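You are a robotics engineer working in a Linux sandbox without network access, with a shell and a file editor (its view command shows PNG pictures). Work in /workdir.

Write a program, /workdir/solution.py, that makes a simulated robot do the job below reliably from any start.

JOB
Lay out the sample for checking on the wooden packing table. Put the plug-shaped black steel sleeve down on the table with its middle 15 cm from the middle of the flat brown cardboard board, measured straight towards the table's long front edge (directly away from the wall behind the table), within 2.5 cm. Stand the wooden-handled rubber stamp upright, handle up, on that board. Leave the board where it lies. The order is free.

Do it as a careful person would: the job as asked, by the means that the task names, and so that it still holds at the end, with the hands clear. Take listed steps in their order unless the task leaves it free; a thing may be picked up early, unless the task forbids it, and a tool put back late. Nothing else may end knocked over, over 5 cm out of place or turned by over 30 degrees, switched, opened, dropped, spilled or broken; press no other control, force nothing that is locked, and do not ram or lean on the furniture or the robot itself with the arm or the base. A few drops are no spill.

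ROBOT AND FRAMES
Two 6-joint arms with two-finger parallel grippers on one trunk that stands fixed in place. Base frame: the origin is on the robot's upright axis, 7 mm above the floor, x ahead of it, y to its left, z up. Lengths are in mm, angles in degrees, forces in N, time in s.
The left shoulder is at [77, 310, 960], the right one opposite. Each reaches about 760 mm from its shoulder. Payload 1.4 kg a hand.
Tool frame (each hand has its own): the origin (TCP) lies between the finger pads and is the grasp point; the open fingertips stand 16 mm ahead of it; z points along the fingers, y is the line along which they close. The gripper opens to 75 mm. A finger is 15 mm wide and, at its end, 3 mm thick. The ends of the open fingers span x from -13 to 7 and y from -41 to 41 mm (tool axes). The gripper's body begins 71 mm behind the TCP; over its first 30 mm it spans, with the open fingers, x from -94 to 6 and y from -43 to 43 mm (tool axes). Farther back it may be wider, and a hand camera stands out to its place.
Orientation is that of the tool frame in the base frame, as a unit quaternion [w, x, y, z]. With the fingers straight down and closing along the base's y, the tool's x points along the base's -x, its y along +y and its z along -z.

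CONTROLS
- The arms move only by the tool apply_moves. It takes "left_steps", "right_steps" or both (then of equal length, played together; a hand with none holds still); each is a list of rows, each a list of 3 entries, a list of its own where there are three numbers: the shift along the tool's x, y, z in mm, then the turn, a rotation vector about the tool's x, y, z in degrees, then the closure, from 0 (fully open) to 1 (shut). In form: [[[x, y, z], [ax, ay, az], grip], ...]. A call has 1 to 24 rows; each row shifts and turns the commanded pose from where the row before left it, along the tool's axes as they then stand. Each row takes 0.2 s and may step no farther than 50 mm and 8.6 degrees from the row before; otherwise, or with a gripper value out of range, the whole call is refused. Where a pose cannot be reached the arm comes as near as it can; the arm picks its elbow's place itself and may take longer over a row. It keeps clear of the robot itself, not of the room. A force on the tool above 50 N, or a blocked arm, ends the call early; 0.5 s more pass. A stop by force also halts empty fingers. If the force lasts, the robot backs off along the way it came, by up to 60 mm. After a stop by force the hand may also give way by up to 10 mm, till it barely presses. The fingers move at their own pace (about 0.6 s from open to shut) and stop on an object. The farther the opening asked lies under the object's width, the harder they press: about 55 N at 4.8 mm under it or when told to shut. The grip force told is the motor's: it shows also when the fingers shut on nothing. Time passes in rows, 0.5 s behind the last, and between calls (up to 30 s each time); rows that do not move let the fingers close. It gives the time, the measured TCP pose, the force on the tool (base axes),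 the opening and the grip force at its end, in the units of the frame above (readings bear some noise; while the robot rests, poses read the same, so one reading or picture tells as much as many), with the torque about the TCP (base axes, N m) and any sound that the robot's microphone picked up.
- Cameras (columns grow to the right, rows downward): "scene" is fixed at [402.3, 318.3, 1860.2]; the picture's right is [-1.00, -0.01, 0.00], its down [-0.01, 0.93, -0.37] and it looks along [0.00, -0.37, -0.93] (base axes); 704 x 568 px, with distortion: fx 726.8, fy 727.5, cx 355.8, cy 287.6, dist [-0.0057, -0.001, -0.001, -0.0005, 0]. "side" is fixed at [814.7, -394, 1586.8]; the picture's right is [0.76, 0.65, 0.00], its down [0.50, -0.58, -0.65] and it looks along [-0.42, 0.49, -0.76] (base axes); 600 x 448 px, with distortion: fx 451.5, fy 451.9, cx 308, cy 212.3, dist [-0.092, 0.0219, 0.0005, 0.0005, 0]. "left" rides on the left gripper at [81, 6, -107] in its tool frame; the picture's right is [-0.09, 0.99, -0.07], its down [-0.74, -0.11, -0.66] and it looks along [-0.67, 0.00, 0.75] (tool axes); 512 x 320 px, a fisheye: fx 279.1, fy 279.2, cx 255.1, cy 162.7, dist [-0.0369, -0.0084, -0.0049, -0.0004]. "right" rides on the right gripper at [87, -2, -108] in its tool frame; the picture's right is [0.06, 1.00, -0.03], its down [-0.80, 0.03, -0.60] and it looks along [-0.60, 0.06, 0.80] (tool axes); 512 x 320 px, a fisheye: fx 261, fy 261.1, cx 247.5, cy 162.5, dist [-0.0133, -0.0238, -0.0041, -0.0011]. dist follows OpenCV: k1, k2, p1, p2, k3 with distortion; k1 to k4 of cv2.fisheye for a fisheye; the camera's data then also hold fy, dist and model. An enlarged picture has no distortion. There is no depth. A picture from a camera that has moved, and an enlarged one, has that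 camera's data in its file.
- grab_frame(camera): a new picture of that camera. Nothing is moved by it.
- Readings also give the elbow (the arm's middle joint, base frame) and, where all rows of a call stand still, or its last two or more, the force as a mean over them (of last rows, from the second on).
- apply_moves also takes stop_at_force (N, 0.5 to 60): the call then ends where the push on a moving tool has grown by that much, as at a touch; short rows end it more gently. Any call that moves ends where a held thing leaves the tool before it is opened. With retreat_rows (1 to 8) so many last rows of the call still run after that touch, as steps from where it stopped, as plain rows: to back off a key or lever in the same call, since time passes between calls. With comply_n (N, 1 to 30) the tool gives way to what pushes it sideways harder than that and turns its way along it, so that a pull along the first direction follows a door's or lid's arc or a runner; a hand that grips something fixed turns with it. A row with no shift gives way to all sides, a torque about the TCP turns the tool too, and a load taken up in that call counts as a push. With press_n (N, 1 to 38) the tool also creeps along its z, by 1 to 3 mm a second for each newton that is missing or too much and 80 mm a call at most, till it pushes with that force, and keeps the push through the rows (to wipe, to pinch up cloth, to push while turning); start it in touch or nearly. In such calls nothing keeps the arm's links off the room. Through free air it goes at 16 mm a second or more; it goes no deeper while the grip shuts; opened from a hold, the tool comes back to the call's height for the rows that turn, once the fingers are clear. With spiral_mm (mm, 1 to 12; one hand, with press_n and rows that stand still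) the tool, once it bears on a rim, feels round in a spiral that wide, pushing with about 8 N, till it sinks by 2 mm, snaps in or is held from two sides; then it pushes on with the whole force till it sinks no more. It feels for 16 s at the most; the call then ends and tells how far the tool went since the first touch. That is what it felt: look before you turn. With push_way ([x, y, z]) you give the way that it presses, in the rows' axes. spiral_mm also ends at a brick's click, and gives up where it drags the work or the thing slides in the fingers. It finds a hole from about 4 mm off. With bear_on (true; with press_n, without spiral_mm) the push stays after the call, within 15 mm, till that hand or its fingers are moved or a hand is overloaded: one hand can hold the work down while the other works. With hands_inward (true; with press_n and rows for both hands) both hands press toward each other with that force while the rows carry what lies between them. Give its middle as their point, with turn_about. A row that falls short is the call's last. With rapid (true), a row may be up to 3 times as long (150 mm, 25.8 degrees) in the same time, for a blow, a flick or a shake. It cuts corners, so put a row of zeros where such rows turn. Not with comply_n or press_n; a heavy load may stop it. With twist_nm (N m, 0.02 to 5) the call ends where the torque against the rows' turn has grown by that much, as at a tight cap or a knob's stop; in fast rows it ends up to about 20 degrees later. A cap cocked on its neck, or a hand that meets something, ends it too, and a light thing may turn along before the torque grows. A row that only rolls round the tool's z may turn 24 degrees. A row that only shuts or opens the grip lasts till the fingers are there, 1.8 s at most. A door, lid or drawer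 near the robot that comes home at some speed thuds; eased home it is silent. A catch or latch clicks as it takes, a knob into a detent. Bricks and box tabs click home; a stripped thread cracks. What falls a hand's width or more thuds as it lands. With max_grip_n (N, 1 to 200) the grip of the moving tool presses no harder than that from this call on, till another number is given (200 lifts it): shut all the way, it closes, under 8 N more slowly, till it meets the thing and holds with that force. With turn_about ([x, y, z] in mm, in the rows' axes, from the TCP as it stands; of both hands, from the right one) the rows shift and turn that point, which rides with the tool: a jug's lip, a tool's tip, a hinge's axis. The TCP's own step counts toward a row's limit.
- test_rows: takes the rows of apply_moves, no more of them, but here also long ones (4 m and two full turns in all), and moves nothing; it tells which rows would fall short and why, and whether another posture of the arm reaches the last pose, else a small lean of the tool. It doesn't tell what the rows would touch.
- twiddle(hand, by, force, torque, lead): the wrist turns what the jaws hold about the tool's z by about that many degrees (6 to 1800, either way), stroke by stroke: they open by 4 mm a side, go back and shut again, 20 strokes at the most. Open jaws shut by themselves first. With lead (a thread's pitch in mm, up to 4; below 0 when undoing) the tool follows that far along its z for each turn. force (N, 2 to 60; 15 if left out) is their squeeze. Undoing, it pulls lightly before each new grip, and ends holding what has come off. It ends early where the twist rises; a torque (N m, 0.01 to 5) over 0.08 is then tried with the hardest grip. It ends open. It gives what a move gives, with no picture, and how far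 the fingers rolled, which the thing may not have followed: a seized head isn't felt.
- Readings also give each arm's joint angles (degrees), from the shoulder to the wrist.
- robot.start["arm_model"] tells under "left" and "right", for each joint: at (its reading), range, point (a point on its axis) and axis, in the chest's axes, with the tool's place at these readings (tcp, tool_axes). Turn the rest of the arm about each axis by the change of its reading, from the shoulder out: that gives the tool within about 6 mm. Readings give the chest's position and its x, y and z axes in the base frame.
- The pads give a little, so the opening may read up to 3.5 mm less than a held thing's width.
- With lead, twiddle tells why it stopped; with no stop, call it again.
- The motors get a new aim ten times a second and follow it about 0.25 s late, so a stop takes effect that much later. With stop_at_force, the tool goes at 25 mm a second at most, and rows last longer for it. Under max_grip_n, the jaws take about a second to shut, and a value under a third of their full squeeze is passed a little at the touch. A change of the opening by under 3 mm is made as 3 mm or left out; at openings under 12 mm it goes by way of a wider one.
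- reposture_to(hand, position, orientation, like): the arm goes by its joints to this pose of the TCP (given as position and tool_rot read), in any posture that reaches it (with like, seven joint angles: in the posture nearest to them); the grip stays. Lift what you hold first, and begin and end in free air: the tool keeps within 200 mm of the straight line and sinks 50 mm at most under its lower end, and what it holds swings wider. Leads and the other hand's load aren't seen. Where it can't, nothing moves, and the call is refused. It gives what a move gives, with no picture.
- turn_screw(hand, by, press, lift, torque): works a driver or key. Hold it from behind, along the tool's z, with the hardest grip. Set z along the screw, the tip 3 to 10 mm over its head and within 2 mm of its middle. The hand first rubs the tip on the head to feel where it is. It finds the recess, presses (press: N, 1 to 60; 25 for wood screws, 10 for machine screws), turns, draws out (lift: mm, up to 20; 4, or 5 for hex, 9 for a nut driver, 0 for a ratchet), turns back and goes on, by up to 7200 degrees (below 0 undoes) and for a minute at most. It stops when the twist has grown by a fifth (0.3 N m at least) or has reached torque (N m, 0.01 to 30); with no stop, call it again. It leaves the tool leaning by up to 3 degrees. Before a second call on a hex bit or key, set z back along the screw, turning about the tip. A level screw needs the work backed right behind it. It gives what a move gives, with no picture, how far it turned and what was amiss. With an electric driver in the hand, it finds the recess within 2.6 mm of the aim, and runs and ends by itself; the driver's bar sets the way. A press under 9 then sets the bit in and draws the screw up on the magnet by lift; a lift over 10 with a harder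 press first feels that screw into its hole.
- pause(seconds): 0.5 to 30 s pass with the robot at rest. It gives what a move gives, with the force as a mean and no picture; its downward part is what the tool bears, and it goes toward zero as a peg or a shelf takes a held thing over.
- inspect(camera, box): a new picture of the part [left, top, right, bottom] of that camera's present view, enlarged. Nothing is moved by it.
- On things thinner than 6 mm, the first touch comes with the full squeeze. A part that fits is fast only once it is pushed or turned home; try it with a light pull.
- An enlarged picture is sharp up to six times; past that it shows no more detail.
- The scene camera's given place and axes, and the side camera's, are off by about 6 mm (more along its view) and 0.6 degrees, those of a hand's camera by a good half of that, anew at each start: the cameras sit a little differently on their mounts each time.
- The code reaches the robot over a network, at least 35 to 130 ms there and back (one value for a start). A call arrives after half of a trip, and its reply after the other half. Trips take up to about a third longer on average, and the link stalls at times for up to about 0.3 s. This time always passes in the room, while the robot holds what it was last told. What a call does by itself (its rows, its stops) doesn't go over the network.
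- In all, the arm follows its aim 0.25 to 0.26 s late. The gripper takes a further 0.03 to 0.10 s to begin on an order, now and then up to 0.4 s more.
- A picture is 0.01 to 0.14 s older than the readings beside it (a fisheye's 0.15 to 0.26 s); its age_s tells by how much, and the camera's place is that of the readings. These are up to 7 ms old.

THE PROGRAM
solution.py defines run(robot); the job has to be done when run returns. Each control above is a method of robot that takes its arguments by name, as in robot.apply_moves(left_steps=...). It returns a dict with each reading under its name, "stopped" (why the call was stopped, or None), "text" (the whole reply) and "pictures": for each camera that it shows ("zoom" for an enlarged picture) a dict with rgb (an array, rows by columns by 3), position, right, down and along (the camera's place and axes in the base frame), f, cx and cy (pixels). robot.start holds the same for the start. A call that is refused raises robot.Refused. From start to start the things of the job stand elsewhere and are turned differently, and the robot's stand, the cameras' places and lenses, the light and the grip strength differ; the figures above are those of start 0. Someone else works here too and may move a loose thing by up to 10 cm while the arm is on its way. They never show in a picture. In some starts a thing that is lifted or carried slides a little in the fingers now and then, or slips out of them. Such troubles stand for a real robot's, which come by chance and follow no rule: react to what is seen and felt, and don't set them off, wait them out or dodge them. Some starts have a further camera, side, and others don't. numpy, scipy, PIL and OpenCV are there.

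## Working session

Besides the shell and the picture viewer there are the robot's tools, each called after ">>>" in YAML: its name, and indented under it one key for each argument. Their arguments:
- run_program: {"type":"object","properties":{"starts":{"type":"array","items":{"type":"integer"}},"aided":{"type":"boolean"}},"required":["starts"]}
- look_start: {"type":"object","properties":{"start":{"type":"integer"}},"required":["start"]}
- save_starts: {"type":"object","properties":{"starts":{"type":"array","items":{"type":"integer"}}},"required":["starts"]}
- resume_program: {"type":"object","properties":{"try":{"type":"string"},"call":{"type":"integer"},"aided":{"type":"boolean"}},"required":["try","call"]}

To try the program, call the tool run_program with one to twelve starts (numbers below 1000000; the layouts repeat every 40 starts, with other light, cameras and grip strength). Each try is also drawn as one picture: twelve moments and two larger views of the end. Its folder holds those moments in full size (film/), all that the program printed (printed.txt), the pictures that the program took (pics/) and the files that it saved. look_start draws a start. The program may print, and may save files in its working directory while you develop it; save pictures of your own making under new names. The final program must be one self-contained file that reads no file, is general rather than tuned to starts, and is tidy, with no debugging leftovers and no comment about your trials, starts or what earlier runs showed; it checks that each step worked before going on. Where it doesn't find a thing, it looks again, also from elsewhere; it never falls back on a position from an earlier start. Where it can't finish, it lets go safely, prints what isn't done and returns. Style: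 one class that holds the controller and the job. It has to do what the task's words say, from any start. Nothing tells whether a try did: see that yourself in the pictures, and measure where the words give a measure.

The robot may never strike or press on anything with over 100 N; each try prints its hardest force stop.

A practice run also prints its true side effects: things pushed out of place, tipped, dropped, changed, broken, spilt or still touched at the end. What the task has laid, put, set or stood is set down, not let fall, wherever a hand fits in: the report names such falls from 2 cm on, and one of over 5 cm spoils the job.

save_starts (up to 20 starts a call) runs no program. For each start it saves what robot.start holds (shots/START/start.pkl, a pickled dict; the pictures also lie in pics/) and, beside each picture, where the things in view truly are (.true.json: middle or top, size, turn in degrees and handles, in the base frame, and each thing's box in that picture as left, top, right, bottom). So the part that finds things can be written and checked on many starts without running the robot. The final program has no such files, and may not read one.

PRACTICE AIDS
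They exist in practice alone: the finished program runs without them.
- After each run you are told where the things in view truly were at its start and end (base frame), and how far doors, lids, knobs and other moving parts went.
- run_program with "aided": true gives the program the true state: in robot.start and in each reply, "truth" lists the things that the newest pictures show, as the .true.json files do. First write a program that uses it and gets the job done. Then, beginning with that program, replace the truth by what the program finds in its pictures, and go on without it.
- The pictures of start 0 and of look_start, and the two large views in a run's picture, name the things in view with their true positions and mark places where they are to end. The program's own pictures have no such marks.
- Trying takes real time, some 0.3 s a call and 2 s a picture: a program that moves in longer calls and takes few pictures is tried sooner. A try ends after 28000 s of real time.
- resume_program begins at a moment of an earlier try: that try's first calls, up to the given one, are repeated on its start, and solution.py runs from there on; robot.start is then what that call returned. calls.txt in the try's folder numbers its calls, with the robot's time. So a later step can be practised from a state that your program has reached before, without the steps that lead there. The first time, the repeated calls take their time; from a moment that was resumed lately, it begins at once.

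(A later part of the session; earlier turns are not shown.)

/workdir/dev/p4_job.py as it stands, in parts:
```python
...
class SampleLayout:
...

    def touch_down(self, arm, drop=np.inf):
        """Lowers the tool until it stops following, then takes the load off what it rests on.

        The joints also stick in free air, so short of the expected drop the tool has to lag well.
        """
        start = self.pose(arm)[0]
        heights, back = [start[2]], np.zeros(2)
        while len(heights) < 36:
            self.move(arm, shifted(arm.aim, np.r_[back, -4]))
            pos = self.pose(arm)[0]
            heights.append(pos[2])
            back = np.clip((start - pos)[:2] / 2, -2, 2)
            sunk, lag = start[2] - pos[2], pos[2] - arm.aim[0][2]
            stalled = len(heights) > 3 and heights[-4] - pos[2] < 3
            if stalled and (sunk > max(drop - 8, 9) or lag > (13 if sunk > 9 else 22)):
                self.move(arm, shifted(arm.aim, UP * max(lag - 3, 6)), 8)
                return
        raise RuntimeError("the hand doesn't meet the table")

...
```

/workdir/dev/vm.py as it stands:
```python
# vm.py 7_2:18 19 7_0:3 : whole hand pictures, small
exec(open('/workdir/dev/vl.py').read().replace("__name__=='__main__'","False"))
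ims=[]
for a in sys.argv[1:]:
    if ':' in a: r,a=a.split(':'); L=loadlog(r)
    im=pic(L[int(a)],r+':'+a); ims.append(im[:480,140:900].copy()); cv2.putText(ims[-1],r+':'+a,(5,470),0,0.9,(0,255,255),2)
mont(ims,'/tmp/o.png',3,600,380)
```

>>> run_program:
  starts: [9,23,24,25,26,27]
  aided: true

```text
start 9: the program ran to its end; ended at 126 s after 114 calls; force stops 0; side effects: none; picture: runs/012_start9/film.png
truly, at the start (base frame, mm): steel sleeve middle [689.0, -219.0, 922.0], turned 149.0 degrees; packing table top top [639.0, -503.0, 910.0], turned -129.0 degrees; rubber stamp middle [461.0, -356.0, 950.0], turned 27.0 degrees; cardboard offcut middle [606.0, -575.0, 912.0], turned 51.0 degrees; cardboard crumb middle [366.0, -592.0, 912.0], turned 56.0 degrees; cardboard crumb middle [355.0, -636.0, 912.0], turned 178.0 degrees; cardboard crumb middle [309.0, -651.0, 912.0], turned 179.0 degrees; cardboard crumb middle [190.0, -648.0, 912.0], turned 172.0 degrees; cardboard crumb middle [237.0, -672.0, 912.0], turned -141.0 degrees
truly, at the end (base frame, mm): steel sleeve middle [500.0, -483.0, 922.0], turned 158.0 degrees; packing table top top [639.0, -503.0, 910.0], turned -129.0 degrees; rubber stamp middle [612.0, -576.0, 955.0], turned 34.0 degrees; cardboard offcut middle [606.0, -575.0, 912.0], turned 51.0 degrees; cardboard crumb middle [366.0, -592.0, 912.0], turned 56.0 degrees; cardboard crumb middle [190.0, -648.0, 912.0], turned 172.0 degrees; cardboard crumb middle [355.0, -636.0, 912.0], turned 178.0 degrees; cardboard crumb middle [309.0, -651.0, 912.0], turned 179.0 degrees; cardboard crumb middle [237.0, -672.0, 912.0], turned -141.0 degrees; cardboard crumb middle [300.0, -697.0, 912.0], turned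 62.0 degrees
truly, parts that move: shop scale tare button slides from 0 (shut) to 2 (open) mm: -0 at the start, -0 to -0 on the way, -0 at the end

start 23: the program ran to its end; ended at 136 s after 106 calls; force stops 0; side effects: none; picture: runs/012_start23/film.png
truly, at the start (base frame, mm): steel sleeve middle [325.0, -641.0, 942.0], turned 94.0 degrees; packing table top top [214.0, -858.0, 929.0], turned 179.0 degrees; rubber stamp middle [145.0, -584.0, 970.0], turned 157.0 degrees; cardboard offcut middle [131.0, -969.0, 932.0], turned -1.0 degrees; cardboard crumb middle [-27.0, -691.0, 932.0], turned 3.0 degrees; cardboard crumb middle [-69.0, -710.0, 932.0], turned 125.0 degrees; cardboard crumb middle [-110.0, -681.0, 931.0], turned 126.0 degrees; cardboard crumb middle [-152.0, -702.0, 931.0], turned 10.0 degrees; cardboard crumb middle [-172.0, -635.0, 932.0], turned 166.0 degrees; cardboard crumb middle [-181.0, -582.0, 932.0], turned 120.0 degrees
truly, at the end (base frame, mm): steel sleeve middle [148.0, -822.0, 942.0], turned 98.0 degrees; packing table top top [214.0, -858.0, 929.0], turned 179.0 degrees; rubber stamp middle [127.0, -974.0, 975.0], turned 171.0 degrees; cardboard offcut middle [131.0, -969.0, 932.0], turned -1.0 degrees

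start 24: the program ran to its end; ended at 121 s after 101 calls; force stops 0; side effects: none; picture: runs/012_start24/film.png
truly, at the start (base frame, mm): steel sleeve middle [589.0, 60.0, 946.0], turned -177.0 degrees; packing table top top [678.0, 9.0, 934.0], turned -90.0 degrees; rubber stamp middle [359.0, -161.0, 974.0], turned -138.0 degrees; cardboard offcut middle [685.0, -43.0, 936.0], turned 90.0 degrees; cardboard crumb middle [406.0, -391.0, 936.0], turned -149.0 degrees; batch card middle [433.0, -564.0, 935.0], turned -87.0 degrees; cardboard crumb middle [459.0, -381.0, 935.0], turned -103.0 degrees; cardboard crumb middle [505.0, -319.0, 936.0], turned -143.0 degrees; cardboard crumb middle [527.0, -361.0, 936.0], turned 101.0 degrees; cardboard crumb middle [533.0, -277.0, 935.0], turned -144.0 degrees; cardboard crumb middle [513.0, -235.0, 936.0], turned 94.0 degrees; shop scale tare button middle [581.0, 592.0, 1001.0], slid to -0.0 (shut 0.0, open 2.0)
truly, at the end (base frame, mm): steel sleeve middle [543.0, -36.0, 946.0], turned 145.0 degrees; packing table top top [678.0, 9.0, 934.0], turned -90.0 degrees; rubber stamp middle [694.0, -42.0, 980.0], turned -115.0 degrees; cardboard offcut middle [690.0, -42.0, 936.0], turned 89.0 degrees; cardboard crumb middle [406.0, -391.0, 936.0], turned -149.0 degrees; cardboard crumb middle [459.0, -381.0, 935.0], turned -103.0 degrees; cardboard crumb middle [505.0, -319.0, 936.0], turned -143.0 degrees; cardboard crumb middle [513.0, -235.0, 936.0], turned 94.0 degrees; cardboard crumb middle [527.0, -361.0, 936.0], turned 101.0 degrees; cardboard crumb middle [533.0, -277.0, 935.0], turned -144.0 degrees; batch card middle [433.0, -564.0, 935.0], turned -87.0 degrees
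truly, parts that move: shop scale tare button slides from 0 (shut) to 2 (open) mm: -0 at the start, -0 to -0 on the way, -0 at the end

start 25: the program ran to its end; ended at 127 s after 111 calls; force stops 0; side effects: none; picture: runs/012_start25/film.png
truly, at the start (base frame, mm): steel sleeve middle [507.0, 104.0, 848.0], turned 171.0 degrees; packing table top top [701.0, -17.0, 836.0], turned -86.0 degrees; rubber stamp middle [485.0, -311.0, 873.0], turned 178.0 degrees; cardboard offcut middle [731.0, -108.0, 839.0], turned 94.0 degrees; shop scale tare button middle [522.0, 408.0, 897.0], slid to -0.0 (shut 0.0, open 2.0); cardboard crumb middle [483.0, -397.0, 838.0], turned -145.0 degrees; cardboard crumb middle [569.0, -249.0, 838.0], turned 98.0 degrees; cardboard crumb middle [566.0, -325.0, 838.0], turned -139.0 degrees; cardboard crumb middle [530.0, -384.0, 838.0], turned -99.0 degrees; cardboard crumb middle [589.0, -286.0, 838.0], turned -139.0 degrees; cardboard crumb middle [589.0, -362.0, 838.0], turned 105.0 degrees; shop scale middle [668.0, 431.0, 1035.0], turned -104.0 degrees; batch card middle [499.0, -516.0, 837.0], turned -31.0 degrees
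truly, at the end (base frame, mm): steel sleeve middle [585.0, -107.0, 848.0], turned -161.0 degrees; packing table top top [701.0, -17.0, 836.0], turned -86.0 degrees; rubber stamp middle [735.0, -107.0, 878.0], turned -164.0 degrees; cardboard offcut middle [731.0, -108.0, 839.0], turned 94.0 degrees; shop scale tare button middle [522.0, 408.0, 897.0], slid to -0.0 (shut 0.0, open 2.0); cardboard crumb middle [483.0, -397.0, 838.0], turned -145.0 degrees; cardboard crumb middle [530.0, -384.0, 838.0], turned -99.0 degrees; cardboard crumb middle [566.0, -325.0, 838.0], turned -139.0 degrees; cardboard crumb middle [569.0, -249.0, 838.0], turned 98.0 degrees; batch card middle [499.0, -516.0, 837.0], turned -31.0 degrees; cardboard crumb middle [589.0, -286.0, 838.0], turned -139.0 degrees; cardboard crumb middle [589.0, -362.0, 838.0], turned 105.0 degrees
truly, parts that move: shop scale tare button slides from 0 (shut) to 2 (open) mm: -0 at the start, -0 to -0 on the way, -0 at the end

start 26: the program ran to its end; ended at 121 s after 104 calls; force stops 0; side effects: none; picture: runs/012_start26/film.png
truly, at the start (base frame, mm): steel sleeve middle [468.0, 279.0, 925.0], turned 166.0 degrees; packing table top top [661.0, 226.0, 913.0], turned -90.0 degrees; rubber stamp middle [408.0, -27.0, 953.0], turned 110.0 degrees; cardboard offcut middle [680.0, 157.0, 915.0], turned 90.0 degrees; batch card middle [401.0, -343.0, 914.0], turned -62.0 degrees; cardboard crumb middle [400.0, -164.0, 915.0], turned -149.0 degrees; shop scale tare button middle [500.0, 624.0, 978.0], slid to -0.0 (shut 0.0, open 2.0); cardboard crumb middle [503.0, -12.0, 915.0], turned 95.0 degrees; cardboard crumb middle [451.0, -153.0, 915.0], turned -102.0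 degrees; cardboard crumb middle [523.0, -52.0, 915.0], turned -143.0 degrees
truly, at the end (base frame, mm): steel sleeve middle [536.0, 158.0, 925.0], turned 163.0 degrees; packing table top top [661.0, 226.0, 913.0], turned -90.0 degrees; rubber stamp middle [681.0, 157.0, 958.0], turned 116.0 degrees; cardboard offcut middle [680.0, 157.0, 915.0], turned 90.0 degrees; batch card middle [401.0, -343.0, 914.0], turned -62.0 degrees; cardboard crumb middle [400.0, -164.0, 915.0], turned -149.0 degrees; cardboard crumb middle [451.0, -153.0, 915.0], turned -102.0 degrees; cardboard crumb middle [518.0, -133.0, 915.0], turned 101.0 degrees; cardboard crumb middle [495.0, -93.0, 915.0], turned -143.0 degrees; cardboard crumb middle [523.0, -52.0, 915.0], turned -143.0 degrees; cardboard crumb middle [503.0, -12.0, 915.0], turned 95.0 degrees; shop scale tare button middle [500.0, 624.0, 978.0], slid to -0.0 (shut 0.0, open 2.0)
truly, parts that move: shop scale tare button slides from 0 (shut) to 2 (open) mm: -0 at the start, -0 to -0 on the way, -0 at the end

start 27: the program ran to its end; ended at 121 s after 103 calls; force stops 0; side effects: none; picture: runs/012_start27/film.png
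truly, at the start (base frame, mm): steel sleeve middle [524.0, -438.0, 909.0], turned 128.0 degrees; packing table top top [465.0, -684.0, 896.0], turned -140.0 degrees; rubber stamp middle [289.0, -538.0, 936.0], turned 162.0 degrees; cardboard offcut middle [579.0, -659.0, 899.0], turned 40.0 degrees; cardboard crumb middle [181.0, -718.0, 899.0], turned 45.0 degrees; cardboard crumb middle [162.0, -760.0, 899.0], turned 167.0 degrees; cardboard crumb middle [113.0, -765.0, 898.0], turned 168.0 degrees; cardboard crumb middle [-2.0, -739.0, 898.0], turned 161.0 degrees; cardboard crumb middle [39.0, -772.0, 898.0], turned -152.0 degrees; cardboard crumb middle [96.0, -809.0, 898.0], turned 51.0 degrees; batch card middle [-45.0, -870.0, 898.0], turned -126.0 degrees
truly, at the end (base frame, mm): steel sleeve middle [487.0, -550.0, 909.0], turned 151.0 degrees; packing table top top [465.0, -684.0, 896.0], turned -140.0 degrees; rubber stamp middle [581.0, -662.0, 942.0], turned -163.0 degrees; cardboard offcut middle [580.0, -660.0, 899.0], turned 40.0 degrees
truly, parts that move: shop scale tare button slides from 0 (shut) to 2 (open) mm: -0 at the start, -0 to -0 on the way, -0 at the end
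```

```bash
cd /workdir/dev && python3 sm.py 12 | head -90
```

```text
== 012_start23
SURVEY c9 scene dz -7 dout -0.1 | board (-2 11) m0.67 | stamp (-4 12) m0.91 | sleeve (-4 14) m0.86 sl.err (190 181) st.err (7 387)
   c13 stamp right pitch 68 az -98 turn 14 cost 136 | .82 .77 .88 .87 .77(-2 0 2) H.84(-4 -1 1)f27 H.83(-4 0 1)f26 B.79(-12 -5 8) H.82(-4 0 1)f25 B.86(-0 3 -1) T-19(-1 -1) foot 6 tilt 3
S m0.65 m0.69 m0.85 sl.err (189 181) st.err (-4 -6)
   c58 sleeve right pitch 36 az -85 turn 3 cost 36 | .79 .81 .78 T-27(-0 0) .79(2 2 3) H.90(3 -1 3)f26 H.88(3 -0 4)f20 T-22(0 -2) foot 0 tilt 5
S m0.66 m0.69 m0.90 sl.err (13 -1) st.err (-4 -6)
Done.
RESULT t 134 sleeve err 15 stamp (-4 -5) relyaw -8.0 tilt 0
== 012_start24
SURVEY c8 scene dz -10 dout -0.6 | board (4 -7) m0.64 | stamp (1 -7) m0.82 | sleeve (2 -7) m0.86 sl.err (52 102) st.err (-124 327)
   c12 stamp right pitch 66 az -1 turn 23 cost 125 | .76 .77 .80 .79 .75(-3 1 -0) H.76(-2 0 -3)f25 H.71(-2 0 -4)f29 B.86(7 0 1) H.74(-2 -0 -4)f28 B.88(1 3 1) T-20(-0 -1) foot 7 tilt 2
S m0.59 m0.72 m0.86 sl.err (46 101) st.err (1 -5)
   c56 sleeve left pitch 39 az 3 turn -38 short 18 cost 81 | .82 .87 .83 T-12(-1 0) .77(-12 -2 17) H.93(-11 0 18)f24 H.89(-11 2 18)f3 T-10(1 -1) foot -1 tilt 1
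S m0.59 m0.72 m0.87 sl.err (-0 4) st.err (1 -5)
Done.
RESULT t 119 sleeve err 7 stamp (0 -4) relyaw -24.0 tilt 0
== 012_start25
SURVEY c8 scene dz -6 dout -0.6 | board (-4 -9) m0.78 | stamp (-4 -8) m0.79 | sleeve (-0 -9) m0.81 sl.err (-71 220) st.err (-187 258)
   c12 stamp right pitch 60 az -3 turn 18 cost 116 | .93 .92 .90 .93 .92(-1 -1 2) H.88(1 -0 -1)f27 H.84(1 -0 -1)f31 B.86(6 3 2) H.86(2 -0 -0)f30 B.84(0 1 -0) T-25(-1 -0) foot 5 tilt 1
S m0.78 m0.71 m0.82 sl.err (-71 220) st.err (0 -4)
   c58 sleeve right pitch 39 az 15 turn 4 cost 84 | .82 .85 .87 T-26(1 1) .74(1 1 7) H.77(1 -2 12)f26 H.89(-0 -0 7)f30 T-34(7 3) foot -1 tilt 5
S m0.76 m0.71 m0.91 sl.err (4 9) st.err (-1 -3)
Done.
RESULT t 125 sleeve err 12 stamp (1 -4) relyaw -78.0 tilt 0
== 012_start26
SURVEY c8 scene dz -13 dout -0.1 | board (2 3) m0.75 | stamp (-1 -2) m0.86 | sleeve (-2 3) m0.91 sl.err (-66 122) st.err (-188 276)
   c12 stamp left pitch 56 az -18 turn 6 cost 77 | .88 .85 .85 .83 .85(-1 0 -1) H.68(5 -0 -4)f26 H.92(2 1 -1)f34 B.81(-4 -4 -3) H.93(2 0 -1)f16 B.79(-1 -4 1) H.94(2 0 -1)f17 B.79(-0 0 0) T-12(0 -1) foot 5 tilt 0
S m0.75 m0.61 m0.91 sl.err (-67 122) st.err (1 -1)
   c58 sleeve left pitch 24 az -14 turn -2 cost 24 | .83 .82 .83 T-26(1 -0) .82(1 -0 5) H.83(1 -0 5)f24 H.82(1 -0 5)f25 T-27(2 -1) foot 0 tilt 0
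S m0.76 m0.61 m0.86 sl.err (3 -0) st.err (2 -1)
Done.
RESULT t 119 sleeve err 6 stamp (0 -1) relyaw 26.0 tilt 0
== 012_start27
SURVEY c8 scene dz 7 dout -0.1 | board (12 5) m0.76 | stamp (12 8) m0.94 | sleeve (13 7) m0.95 sl.err (42 108) st.err (-145 281)
   c12 stamp right pitch 56 az -69 turn 35 cost 70 | .80 .76 .83 .73 .75(-0 -1 -0) H.74(-1 -0 -0)f26 H.79(-1 -0 -0)f31 held #11 board FAIL T-25(0 -1) foot 6 tilt 1
S m0.75 m0.66 m0.95 sl.err (41 109) st.err (-2 -4)
   c58 sleeve right pitch 21 az -52 turn 23 cost 23 | .73 .74 .78 T-13(-0 -0) .72(-0 2 8) H.81(0 0 6)f27 H.81(0 0 6)f23 T-24(2 -1) foot 0 tilt 0
S m0.76 m0.65 m0.94 sl.err (3 -3) st.err (-2 -4)
Done.
RESULT t 120 sleeve err 6 stamp (-1 -2) relyaw -23.0 tilt 0
== 012_start9
SURVEY c10 scene dz -2 dout 0.1 | board (17 1) m0.56 | stamp (13 -1) m0.91 | sleeve (13 -1) m0.88 sl.err (196 260) st.err (74 253)
   c14 stamp right pitch 52 az -33 turn 7 cost 61 | .90 .84 .78 .77 .77(-2 -0 2) H.80(3 0 -1)f26 H.87(3 0 -1)f33 held #13 board FAIL T-27(2 -2) foot 5 tilt 2
S m0.54 m0.79 m0.86 sl.err (198 261) st.err (-0 -8)
   c60 sleeve right pitch 48 az -7 turn -15 cost 132 | .74 .68 .86 T-23(-2 -1) .79(1 6 7) held #27 sleeve FAIL held #28 sleeve FAIL T-30(6 -3) foot -1 tilt 1
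S m0.52 m0.78 m0.81 sl.err (8 -3) st.err (-1 -7)
Done.
RESULT t 124 sleeve err 11 stamp (3 -5) relyaw -17.0 tilt 0
```

>>> run_program:
  starts: [43,45,46,47,51,53,56,57]
  aided: true

```text
start 43: the program ran to its end; ended at 127 s after 118 calls; force stops 0; side effects: none; picture: runs/013_start43/film.png
truly, at the start (base frame, mm): steel sleeve middle [511.0, -26.0, 877.0], turned 178.0 degrees; packing table top top [663.0, -35.0, 866.0], turned -88.0 degrees; rubber stamp middle [384.0, -231.0, 904.0], turned 146.0 degrees; cardboard offcut middle [677.0, -173.0, 868.0], turned 92.0 degrees; cardboard crumb middle [519.0, -274.0, 868.0], turned 97.0 degrees; cardboard crumb middle [540.0, -313.0, 867.0], turned -141.0 degrees; cardboard crumb middle [515.0, -354.0, 867.0], turned -140.0 degrees; cardboard crumb middle [539.0, -393.0, 868.0], turned 104.0 degrees; cardboard crumb middle [476.0, -415.0, 867.0], turned -100.0 degrees; cardboard crumb middle [426.0, -427.0, 868.0], turned -147.0 degrees; shop scale tare button middle [475.0, 313.0, 929.0], slid to -0.0 (shut 0.0, open 2.0); batch card middle [536.0, -550.0, 867.0], turned -110.0 degrees; shop scale middle [601.0, 398.0, 1072.0], turned -79.0 degrees; ink pad middle [757.0, -590.0, 873.0], turned -64.0 degrees
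truly, at the end (base frame, mm): steel sleeve middle [542.0, -177.0, 878.0], turned -166.0 degrees; packing table top top [663.0, -35.0, 866.0], turned -88.0 degrees; rubber stamp middle [690.0, -175.0, 909.0], turned 124.0 degrees; cardboard offcut middle [685.0, -178.0, 868.0], turned 92.0 degrees; shop scale tare button middle [475.0, 313.0, 929.0], slid to -0.0 (shut 0.0, open 2.0); cardboard crumb middle [426.0, -427.0, 868.0], turned -147.0 degrees; cardboard crumb middle [476.0, -415.0, 867.0], turned -100.0 degrees; cardboard crumb middle [519.0, -274.0, 868.0], turned 97.0 degrees; cardboard crumb middle [515.0, -354.0, 867.0], turned -140.0 degrees; cardboard crumb middle [540.0, -313.0, 867.0], turned -141.0 degrees; cardboard crumb middle [539.0, -393.0, 868.0], turned 104.0 degrees; shop scale middle [601.0, 398.0, 1072.0], turned -79.0 degrees
truly, parts that move: shop scale tare button slides from 0 (shut) to 2 (open) mm: -0 at the start, -0 to -0 on the way, -0 at the end

start 45: the program ran to its end; ended at 145 s after 120 calls; force stops 0; side effects: none; picture: runs/013_start45/film.png
truly, at the start (base frame, mm): steel sleeve middle [500.0, 222.0, 856.0], turned -167.0 degrees; packing table top top [643.0, 243.0, 844.0], turned -92.0 degrees; rubber stamp middle [350.0, -48.0, 882.0], turned -94.0 degrees; cardboard offcut middle [715.0, 132.0, 847.0], turned 88.0 degrees; batch card middle [394.0, -317.0, 845.0], turned -76.0 degrees; cardboard crumb middle [385.0, -129.0, 846.0], turned -151.0 degrees; cardboard crumb middle [434.0, -121.0, 846.0], turned -104.0 degrees; cardboard crumb middle [497.0, -103.0, 846.0], turned 100.0 degrees; cardboard crumb middle [477.0, -63.0, 846.0], turned -144.0 degrees; shop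 scale tare button middle [461.0, 551.0, 907.0], slid to -0.0 (shut 0.0, open 2.0); cardboard crumb middle [504.0, -24.0, 846.0], turned -145.0 degrees; ink pad middle [700.0, -406.0, 852.0], turned -86.0 degrees; cardboard crumb middle [487.0, 16.0, 846.0], turned 93.0 degrees; shop scale middle [597.0, 619.0, 1049.0], turned -86.0 degrees
truly, at the end (base frame, mm): steel sleeve middle [573.0, 141.0, 856.0], turned 165.0 degrees; packing table top top [643.0, 243.0, 844.0], turned -92.0 degrees; rubber stamp middle [705.0, 118.0, 887.0], turned -82.0 degrees; cardboard offcut middle [720.0, 137.0, 847.0], turned 88.0 degrees; batch card middle [394.0, -317.0, 845.0], turned -76.0 degrees; cardboard crumb middle [385.0, -129.0, 846.0], turned -151.0 degrees; cardboard crumb middle [434.0, -121.0, 846.0], turned -104.0 degrees; shop scale tare button middle [461.0, 551.0, 907.0], slid to -0.0 (shut 0.0, open 2.0); cardboard crumb middle [497.0, -103.0, 846.0], turned 100.0 degrees; cardboard crumb middle [477.0, -63.0, 846.0], turned -144.0 degrees; cardboard crumb middle [487.0, 16.0, 846.0], turned 93.0 degrees
truly, parts that move: shop scale tare button slides from 0 (shut) to 2 (open) mm: -0 at the start, -0 to -0 on the way, -0 at the end

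start 46: the program ran to its end; ended at 121 s after 106 calls; force stops 0; side effects: none; picture: runs/013_start46/film.png
truly, at the start (base frame, mm): steel sleeve middle [504.0, 185.0, 872.0], turned -156.0 degrees; packing table top top [720.0, 43.0, 860.0], turned -84.0 degrees; rubber stamp middle [475.0, -109.0, 898.0], turned 82.0 degrees; cardboard offcut middle [587.0, 60.0, 863.0], turned 96.0 degrees; cardboard crumb middle [517.0, -360.0, 862.0], turned -143.0 degrees; cardboard crumb middle [564.0, -345.0, 862.0], turned -96.0 degrees; cardboard crumb middle [598.0, -282.0, 862.0], turned -136.0 degrees; cardboard crumb middle [597.0, -203.0, 862.0], turned 101.0 degrees; cardboard crumb middle [624.0, -318.0, 862.0], turned 108.0 degrees; cardboard crumb middle [620.0, -240.0, 862.0], turned -137.0 degrees; batch card middle [629.0, -576.0, 861.0], turned -119.0 degrees; shop scale middle [602.0, 603.0, 1064.0], turned -120.0 degrees
truly, at the end (base frame, mm): steel sleeve middle [440.0, 41.0, 872.0], turned 147.0 degrees; packing table top top [720.0, 43.0, 860.0], turned -84.0 degrees; rubber stamp middle [594.0, 60.0, 903.0], turned 102.0 degrees; cardboard offcut middle [587.0, 60.0, 862.0], turned 96.0 degrees; cardboard crumb middle [517.0, -360.0, 862.0], turned -143.0 degrees; cardboard crumb middle [564.0, -345.0, 862.0], turned -96.0 degrees; cardboard crumb middle [598.0, -282.0, 862.0], turned -136.0 degrees; cardboard crumb middle [597.0, -203.0, 862.0], turned 101.0 degrees
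truly, parts that move: shop scale tare button slides from 0 (shut) to 2 (open) mm: -0 at the start, -0 to -0 on the way, -0 at the end

start 47: the program ran to its end; ended at 172 s after 153 calls; force stops 0; side effects: none; picture: runs/013_start47/film.png
truly, at the start (base frame, mm): steel sleeve middle [479.0, 207.0, 854.0], turned -178.0 degrees; packing table top top [737.0, 56.0, 843.0], turned -97.0 degrees; rubber stamp middle [427.0, -155.0, 880.0], turned 7.0 degrees; cardboard offcut middle [625.0, -74.0, 845.0], turned 83.0 degrees; cardboard crumb middle [452.0, -283.0, 845.0], turned -156.0 degrees; cardboard crumb middle [501.0, -279.0, 845.0], turned -109.0 degrees; cardboard crumb middle [564.0, -151.0, 845.0], turned 88.0 degrees; cardboard crumb middle [548.0, -226.0, 845.0], turned -149.0 degrees; cardboard crumb middle [578.0, -192.0, 845.0], turned -150.0 degrees; cardboard crumb middle [565.0, -267.0, 845.0], turned 95.0 degrees; batch card middle [439.0, -450.0, 844.0], turned -125.0 degrees
truly, at the end (base frame, mm): steel sleeve middle [477.0, -71.0, 855.0], turned -149.0 degrees; packing table top top [737.0, 56.0, 843.0], turned -97.0 degrees; rubber stamp middle [628.0, -78.0, 885.0], turned 7.0 degrees; cardboard offcut middle [625.0, -74.0, 845.0], turned 83.0 degrees; cardboard crumb middle [452.0, -283.0, 845.0], turned -156.0 degrees; batch card middle [439.0, -450.0, 844.0], turned -125.0 degrees; cardboard crumb middle [501.0, -279.0, 845.0], turned -109.0 degrees; cardboard crumb middle [548.0, -226.0, 845.0], turned -149.0 degrees; cardboard crumb middle [565.0, -267.0, 845.0], turned 95.0 degrees; cardboard crumb middle [578.0, -192.0, 845.0], turned -150.0 degrees; cardboard crumb middle [564.0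, -151.0, 845.0], turned 88.0 degrees
truly, parts that move: shop scale tare button slides from 0 (shut) to 2 (open) mm: -0 at the start, -0 to -0 on the way, -0 at the end

start 51: the program ran to its end; ended at 118 s after 113 calls; force stops 0; side effects: none; picture: runs/013_start51/film.png
truly, at the start (base frame, mm): steel sleeve middle [619.0, 43.0, 865.0], turned 179.0 degrees; packing table top top [667.0, -146.0, 853.0], turned -95.0 degrees; rubber stamp middle [530.0, -215.0, 891.0], turned -59.0 degrees; cardboard offcut middle [593.0, -92.0, 856.0], turned 85.0 degrees; cardboard crumb middle [500.0, -358.0, 855.0], turned 90.0 degrees; cardboard crumb middle [516.0, -398.0, 855.0], turned -148.0 degrees; cardboard crumb middle [486.0, -434.0, 855.0], turned -147.0 degrees; cardboard crumb middle [392.0, -493.0, 855.0], turned -154.0 degrees; cardboard crumb middle [441.0, -488.0, 855.0], turned -107.0 degrees; shop scale tare button middle [663.0, 371.0, 916.0], slid to -0.0 (shut 0.0, open 2.0); cardboard crumb middle [504.0, -474.0, 855.0], turned 96.0 degrees
truly, at the end (base frame, mm): steel sleeve middle [447.0, -85.0, 865.0], turned 134.0 degrees; packing table top top [667.0, -146.0, 853.0], turned -95.0 degrees; rubber stamp middle [602.0, -86.0, 896.0], turned -73.0 degrees; cardboard offcut middle [593.0, -92.0, 856.0], turned 85.0 degrees; cardboard crumb middle [392.0, -493.0, 855.0], turned -154.0 degrees; cardboard crumb middle [500.0, -358.0, 855.0], turned 90.0 degrees; cardboard crumb middle [441.0, -488.0, 855.0], turned -107.0 degrees; cardboard crumb middle [486.0, -434.0, 855.0], turned -147.0 degrees; cardboard crumb middle [516.0, -398.0, 855.0], turned -148.0 degrees; cardboard crumb middle [504.0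, -474.0, 855.0], turned 96.0 degrees
truly, parts that move: shop scale tare button slides from 0 (shut) to 2 (open) mm: -0 at the start, -0 to -0 on the way, -0 at the end

start 53: the program ran to its end; ended at 124 s after 107 calls; force stops 0; side effects: none; picture: runs/013_start53/film.png
truly, at the start (base frame, mm): steel sleeve middle [415.0, 250.0, 886.0], turned 173.0 degrees; packing table top top [658.0, -58.0, 874.0], turned -90.0 degrees; rubber stamp middle [482.0, -117.0, 913.0], turned 127.0 degrees; cardboard offcut middle [653.0, 61.0, 877.0], turned 90.0 degrees; cardboard crumb middle [404.0, -430.0, 876.0], turned -149.0 degrees; cardboard crumb middle [454.0, -421.0, 876.0], turned -103.0 degrees; cardboard crumb middle [496.0, -362.0, 876.0], turned -143.0 degrees; cardboard crumb middle [518.0, -401.0, 876.0], turned 101.0 degrees; cardboard crumb middle [504.0, -285.0, 876.0], turned 95.0 degrees; cardboard crumb middle [523.0, -324.0, 876.0], turned -143.0 degrees; batch card middle [417.0, -618.0, 876.0], turned -37.0 degrees; shop scale tare button middle [565.0, 468.0, 937.0], slid to -0.0 (shut 0.0, open 2.0)
truly, at the end (base frame, mm): steel sleeve middle [513.0, 65.0, 886.0], turned 154.0 degrees; packing table top top [658.0, -58.0, 874.0], turned -90.0 degrees; rubber stamp middle [652.0, 62.0, 917.0], turned 123.0 degrees; cardboard offcut middle [653.0, 60.0, 877.0], turned 90.0 degrees; cardboard crumb middle [404.0, -430.0, 876.0], turned -149.0 degrees; cardboard crumb middle [454.0, -421.0, 876.0], turned -103.0 degrees; cardboard crumb middle [496.0, -362.0, 876.0], turned -143.0 degrees; cardboard crumb middle [504.0, -285.0, 876.0], turned 95.0 degrees; cardboard crumb middle [523.0, -324.0,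 876.0], turned -143.0 degrees; cardboard crumb middle [518.0, -401.0, 876.0], turned 101.0 degrees; shop scale tare button middle [565.0, 468.0, 937.0], slid to -0.0 (shut 0.0, open 2.0); batch card middle [417.0, -618.0, 876.0], turned -37.0 degrees
truly, parts that move: shop scale tare button slides from 0 (shut) to 2 (open) mm: -0 at the start, -0 to -0 on the way, -0 at the end

start 56: the program ran to its end; ended at 115 s after 104 calls; force stops 0; side effects: none; picture: runs/013_start56/film.png
truly, at the start (base frame, mm): steel sleeve middle [580.0, 204.0, 923.0], turned 178.0 degrees; packing table top top [685.0, 111.0, 911.0], turned -86.0 degrees; rubber stamp middle [407.0, -234.0, 951.0], turned -77.0 degrees; cardboard offcut middle [592.0, -12.0, 914.0], turned 94.0 degrees; cardboard crumb middle [456.0, -306.0, 913.0], turned -144.0 degrees; cardboard crumb middle [506.0, -292.0, 913.0], turned -98.0 degrees; batch card middle [505.0, -469.0, 912.0], turned -115.0 degrees; shop scale tare button middle [469.0, 512.0, 977.0], slid to -0.0 (shut 0.0, open 2.0); cardboard crumb middle [545.0, -226.0, 913.0], turned -138.0 degrees; cardboard crumb middle [570.0, -266.0, 913.0], turned 106.0 degrees; cardboard crumb middle [569.0, -183.0, 913.0], turned -139.0 degrees; cardboard crumb middle [546.0, -143.0, 913.0], turned 99.0 degrees; shop scale middle [616.0, 577.0, 1128.0], turned -89.0 degrees
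truly, at the end (base frame, mm): steel sleeve middle [444.0, -22.0, 923.0], turned 141.0 degrees; packing table top top [685.0, 111.0, 911.0], turned -86.0 degrees; rubber stamp middle [596.0, -12.0, 956.0], turned -84.0 degrees; cardboard offcut middle [592.0, -12.0, 914.0], turned 94.0 degrees; cardboard crumb middle [456.0, -306.0, 913.0], turned -144.0 degrees; cardboard crumb middle [506.0, -292.0, 913.0], turned -98.0 degrees; shop scale tare button middle [469.0, 512.0, 977.0], slid to -0.0 (shut 0.0, open 2.0); batch card middle [505.0, -469.0, 912.0], turned -115.0 degrees; cardboard crumb middle [545.0, -226.0, 913.0], turned -138.0 degrees; cardboard crumb middle [570.0, -266.0, 913.0], turned 106.0 degrees; cardboard crumb middle [546.0, -143.0, 913.0], turned 99.0 degrees; cardboard crumb middle [569.0, -183.0, 913.0], turned -139.0 degrees
truly, parts that move: shop scale tare button slides from 0 (shut) to 2 (open) mm: -0 at the start, -0 to -0 on the way, -0 at the end

start 57: the program ran to its end; ended at 121 s after 110 calls; force stops 0; side effects: none; picture: runs/013_start57/film.png
truly, at the start (base frame, mm): steel sleeve middle [599.0, 133.0, 915.0], turned -177.0 degrees; packing table top top [678.0, -9.0, 902.0], turned -90.0 degrees; rubber stamp middle [370.0, -156.0, 943.0], turned 131.0 degrees; cardboard offcut middle [606.0, -43.0, 905.0], turned 90.0 degrees; cardboard crumb middle [416.0, -404.0, 904.0], turned -149.0 degrees; cardboard crumb middle [468.0, -394.0, 905.0], turned -102.0 degrees; shop scale tare button middle [547.0, 438.0, 969.0], slid to -0.0 (shut 0.0, open 2.0); cardboard crumb middle [511.0, -332.0, 905.0], turned -143.0 degrees; cardboard crumb middle [534.0, -373.0, 905.0], turned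 101.0 degrees; batch card middle [513.0, -635.0, 904.0], turned -45.0 degrees; cardboard crumb middle [539.0, -291.0, 904.0], turned -143.0 degrees; cardboard crumb middle [519.0, -250.0, 905.0], turned 95.0 degrees
truly, at the end (base frame, mm): steel sleeve middle [463.0, -50.0, 915.0], turned 140.0 degrees; packing table top top [678.0, -9.0, 902.0], turned -90.0 degrees; rubber stamp middle [612.0, -41.0, 948.0], turned 107.0 degrees; cardboard offcut middle [606.0, -43.0, 905.0], turned 90.0 degrees; cardboard crumb middle [416.0, -404.0, 904.0], turned -149.0 degrees; cardboard crumb middle [468.0, -394.0, 905.0], turned -102.0 degrees; cardboard crumb middle [511.0, -332.0, 905.0], turned -143.0 degrees; cardboard crumb middle [519.0, -250.0, 905.0], turned 95.0 degrees; cardboard crumb middle [539.0, -291.0, 904.0], turned -143.0 degrees; cardboard crumb middle [534.0, -373.0, 905.0], turned 101.0 degrees; shop scale tare button middle [547.0, 438.0, 969.0], slid to -0.0 (shut 0.0, open 2.0)
truly, parts that move: shop scale tare button slides from 0 (shut) to 2 (open) mm: -0 at the start, -0 to -0 on the way, -0 at the end
```

```bash
cd /workdir/dev && python3 sm.py 13 | head -110
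```

```text
== 013_start43
SURVEY c10 scene dz -1 dout 1.0 | board (-25 1) m0.56 | stamp (-26 -9) m0.75 | sleeve (-28 -5) m0.85 sl.err (-19 149) st.err (-54 297)
   c14 stamp right pitch 50 az 36 turn -24 cost 61 | .81 .77 .76 .79 .78(-3 -1 1) H.79(-4 -1 1)f26 H.81(-5 -1 1)f27 B.58(6 -8 -2) H.84(-5 -1 1)f27 B.56(2 -1 -0) H.83(-5 -1 1)f27 B.57(0 0 -0)
  ** moved cardboard offcut (679 -173 868) (684 -172 868) yaw 92.0 93.0 tilt 0
  ** moved cardboard offcut (688 -172 868) (683 -173 868) yaw 93.0 93.0 tilt 0
   T-24(5 1) foot 4 tilt 7
  ** moved cardboard offcut (683 -173 868) (685 -178 868) yaw 93.0 92.0 tilt 0
S m0.50 m0.69 m0.85 sl.err (-28 155) st.err (-2 -6)
   c66 sleeve right pitch 27 az -2 turn 16 cost 27 | .79 .82 .83 T-18(0 -0) .82(-1 1 7) H.83(0 -1 7)f26 H.87(2 -1 6)f24 T-28(3 1) foot -1 tilt 5
S m0.51 m0.69 m0.76 sl.err (6 3) st.err (-2 -6)
Done.
RESULT t 124 sleeve err 9 stamp (3 -5) relyaw 32.0 tilt 0
== 013_start45
SURVEY c8 scene dz 12 dout 0.2 | board (5 14) m0.79 | stamp (1 16) m0.86 | sleeve (3 15) m0.90 sl.err (-67 86) st.err (-189 364)
   .79 .73
Trouble: the stamp seems to have been moved
S m0.79 m0.87 m0.90 sl.err (-66 87) st.err (-190 363)
   c24 stamp left pitch 56 az -24 turn 11 cost 85 | .69 .75 .80 .78 .78 .80(1 1 -0) H.79(1 -0 -0)f27 H.85(2 -0 -1)f27 held #18 board FAIL
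  ** moved cardboard offcut (715 132 847) (720 131 847) yaw 88.0 88.0 tilt 0
   T-22(2 -0) foot 5 tilt 5
S m0.78 m0.72 m0.90 sl.err (-72 82) st.err (-19 18)
   c73 sleeve left pitch 27 az 12 turn -28 cost 29 | .82 .80 .76 T-25(-0 -0) .81(7 3 6) H.91(6 -0 6)f25 H.84(7 0 6)f23 T-25(4 -1) foot 0 tilt 1
S m0.78 m0.72 m0.90 sl.err (2 0) st.err (-19 17)
Done.
RESULT t 143 sleeve err 3 stamp (-20 14) relyaw 10.0 tilt 0
== 013_start46
SURVEY c8 scene dz -2 dout 0.0 | board (-9 5) m0.72 | stamp (-9 5) m0.89 | sleeve (-7 5) m0.86 sl.err (68 141) st.err (-157 129)
   c13 stamp left pitch 40 az -45 turn 20 cost 41 | .88 .78 .78 .75 .75(-0 -1 1) H.73(-1 -0 2)f28 H.76(-1 -0 2)f41 held #11 board FAIL T-36(4 -2) foot 5 tilt 1
S m0.66 m0.76 m0.88 sl.err (68 141) st.err (-3 -9)
   c57 sleeve left pitch 15 az 24 turn -58 cost 15 | .86 .84 .83 T-25(0 0) .78(-0 -1 8) H.89(-1 -1 8)f24 H.87(-0 -0 7)f26 T-28(3 -2) foot 0 tilt 2
S m0.66 m0.76 m0.91 sl.err (3 -3) st.err (-2 -9)
Done.
RESULT t 120 sleeve err 4 stamp (-1 -7) relyaw 6.0 tilt 0
== 013_start47
SURVEY c10 scene dz 5 dout 0.4 | board (13 2) m0.67 | stamp (12 3) m0.94 | sleeve (21 1) m0.65 sl.err (11 263) st.err (-101 189)
   c14 stamp right pitch 44 az 21 turn 0 cost 56 | .89 .78 .82 .79 .79(-1 1 -0) H.75(2 -0 -3)f26 H.76(2 -0 -3)f28 B.82(-1 4 1) T-24(2 1) foot 5 tilt 1
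S m0.66 m0.82 m0.84 sl.err (3 263) st.err (-5 -3)
   c56 sleeve left pitch 33 az 2 turn -41 cost 33 | .71 .65 .66 T-7(-0 0) .72(3 -3 11) H.78(3 -1 11)f24 H.85(3 -0 10)f23 T-24(2 -2) foot 0 tilt 0
S m0.68 m0.82 m0.90 sl.err (11 16) st.err (-6 -3)
   c109 sleeve right pitch 21 az -38 turn 68 cost 26 | .82 .81 .71 T-10(-0 -0) .77(7 -6 20)
  ** moved steel sleeve (488 -41 854) (492 -35 854) yaw 142.0 144.0 tilt 20
   H.82(5 1 15)f20 H.83(5 1 16)f19 T-23(1 0) foot -3 tilt 23
S m0.65 m0.82 m0.90 sl.err (0 -13) st.err (-5 -3)
Done.
RESULT t 171 sleeve err 15 stamp (-4 -3) relyaw -76.0 tilt 0
== 013_start51
SURVEY c8 scene dz 5 dout 0.0 | board (-3 -12) m0.67 | stamp (-6 -13) m0.86 | sleeve (-5 -10) m0.91 sl.err (174 124) st.err (-129 57)
   c12 stamp right pitch 40 az 34 turn -14 cost 48 | .85 .92 .89 .88 .84 .86(-2 1 -1) H.92(-1 -0 -0)f26 H.85(-1 -0 -0)f30 B.72(2 6 -1) H.87(-1 -0 -0)f29 B.74(-2 -1 2) T-24(3 1) foot 5 tilt 1
S m0.65 m0.75 m0.91 sl.err (174 123) st.err (5 -8)
   c57 sleeve left pitch 39 az -2 turn -44 cost 57 | .77 .83 .78 T-2(-3 0) .68(-3 -5 13) H.68(0 -6 19)f22 H.71(1 0 8)f32 held #28 sleeve FAIL T-43(3 -3) foot 0 tilt 1
S m0.67 m0.75 m0.88 sl.err (0 -6) st.err (5 -8)
Done.
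RESULT t 116 sleeve err 7 stamp (7 -8) relyaw 22.0 tilt 0
== 013_start53
SURVEY c8 scene dz -5 dout -0.3 | board (3 3) m0.64 | stamp (0 2) m0.88 | sleeve (0 3) m0.90 sl.err (-91 189) st.err (-178 175)
   c13 stamp left pitch 54 az -20 turn -2 cost 68 | .88 .81 .85 .83 .79(0 1 1) H.77(-1 1 2)f27 H.80(-2 -0 3)f34 held #11 board FAIL T-28(-2 1) foot 5 tilt 1
S m0.66 m0.66 m0.91 sl.err (-90 188) st.err (1 1)
   c58 sleeve left pitch 21 az -7 turn -21 cost 23 | .79 .74 .75 T-24(-1 -1) .74(6 2 5) H.86(8 0 4)f25 H.85(7 0 5)f20 T-21(3 -2) foot 0 tilt 1
S m0.70 m0.68 m0.90 sl.err (9 4) st.err (2 0)
Done.
RESULT t 123 sleeve err 11 stamp (2 1) relyaw 33.0 tilt 0
== 013_start56
SURVEY c8 scene dz -5 dout -0.3 | board (-12 4) m0.75 | stamp (-13 6) m0.89 | sleeve (-9 4) m0.90 sl.err (140 226) st.err (-207 201)
   c12 stamp right pitch 52 az 37 turn -8 cost 57 | .83 .80 .75 .74 .78(-1 -1 -1) H.77(-1 0 -2)f26 H.80(-1 0 -2)f31 held #11 board FAIL T-26(3 2) foot 5 tilt 1
S m0.67 m0.64 m0.89 sl.err (140 226) st.err (-2 -8)
   c56 sleeve left pitch 30 az -3 turn -37 cost 30 | .75 .79 .81 T-8(-0 -1) .83(-2 -2 9) H.87(0 -0 8)f24 H.90(2 -0 7)f29 T-31(1 -1) foot 0 tilt 2
S m0.67 m0.64 m0.84 sl.err (2 1) st.err (-2 -8)
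Done.
RESULT t 114 sleeve err 2 stamp (-0 -4) relyaw 2.0 tilt 0
== 013_start57
SURVEY c8 scene dz 1 dout 0.3 | board (9 2) m0.74 | stamp (9 1) m0.92 | sleeve (8 2) m0.93 sl.err (142 176) st.err (-114 236)
   c12 stamp right pitch 50 az 49 turn -24 cost 57 | .88 .77 .78 .78 .76(-1 0 2) H.78(-2 -0 0)f27 H.82(-1 -0 -0)f31 B.74(5 4 0) H.80(-1 0 0)f31 B.75(0 0 -0) T-26(1 0) foot 6 tilt 0
S m0.73 m0.77 m0.93 sl.err (141 175) st.err (-0 -6)
   c57 sleeve left pitch 36 az 3 turn -43 cost 36 | .82 .77 .81 T-25(-2 1) .68(1 -2 10) H.74(6 -3 16)f25 H.72(8 -3 17)f29 T-33(5 -5) foot 0 tilt 3
S m0.75 m0.77 m0.95 sl.err (7 -7) st.err (1 -7)
Done.
RESULT t 119 sleeve err 10 stamp (2 -6) relyaw 17.0 tilt 0
```

```bash
cd /workdir/dev && python3 vm.py 13_45:18 13_46:11 13_53:11 13_56:11 12_27:11 11_8:12 11_10:13 13_43:13 13_51:12; grep -B16 -m1 'TOUCH' ../runs/013_start43/printed.txt | cut -c1-110 | sed 's/touch_down//g'
```

```text
  mv c37 47 r _run_code/carry 1 (685 -182 947) lag (-3 2 1) F (-12 -1 -3) g 29.6
 held #16 stamp jump (-0 -0 0) m0.83 up (2 -7) tool (-5 -1 1) err (-2 1 -1) foot 27 tilt 8
 held #17 board jump (0 0 -0) m0.57 up (3 -0) tool (64 6 59) err (7 -0 -10) foot 0 tilt 0
  mv c40 48 r / 1 (685 -182 943) lag (-3 2 5) F (-2 0 1) g 29.6
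  mv c41 48 r / 1 (684 -182 939) lag (-3 2 7) F (-1 1 2) g 29.6
  mv c42 49 r / 1 (684 -182 935) lag (-3 1 4) F (3 0 2) g 29.6
  mv c43 50 r / 1 (684 -182 931) lag (-3 2 5) F (-4 -1 -0) g 29.6
  mv c44 51 r / 1 (684 -182 927) lag (-3 2 4) F (7 3 2) g 29.6
  mv c45 52 r / 1 (684 -182 923) lag (-3 2 6) F (0 0 2) g 29.6
  mv c46 52 r / 1 (684 -182 919) lag (-3 1 6) F (1 1 1) g 29.6
  mv c47 53 r / 1 (684 -182 915) lag (-0 2 9) F (-4 0 1) g 29.6
  ** moved cardboard offcut (679 -173 868) (684 -172 868) yaw 92.0 93.0 tilt 0
  mv c48 54 r / 1 (683 -182 911) lag (4 3 12) F (10 2 3) g 29.6
  mv c49 55 r / 1 (681 -182 907) lag (9 4 16) F (12 2 3) g 29.6
  ** moved cardboard offcut (688 -172 868) (683 -173 868) yaw 93.0 93.0 tilt 0
  mv c50 56 r / 2 (681 -182 920) lag (5 3 4) F (-1 0 -1) g 29.6
 TOUCH from 948 dz (0 -2 -8 -12 -16 -19 -23 -24 -24 -25 -24) lag 16 drift (5 1)
```

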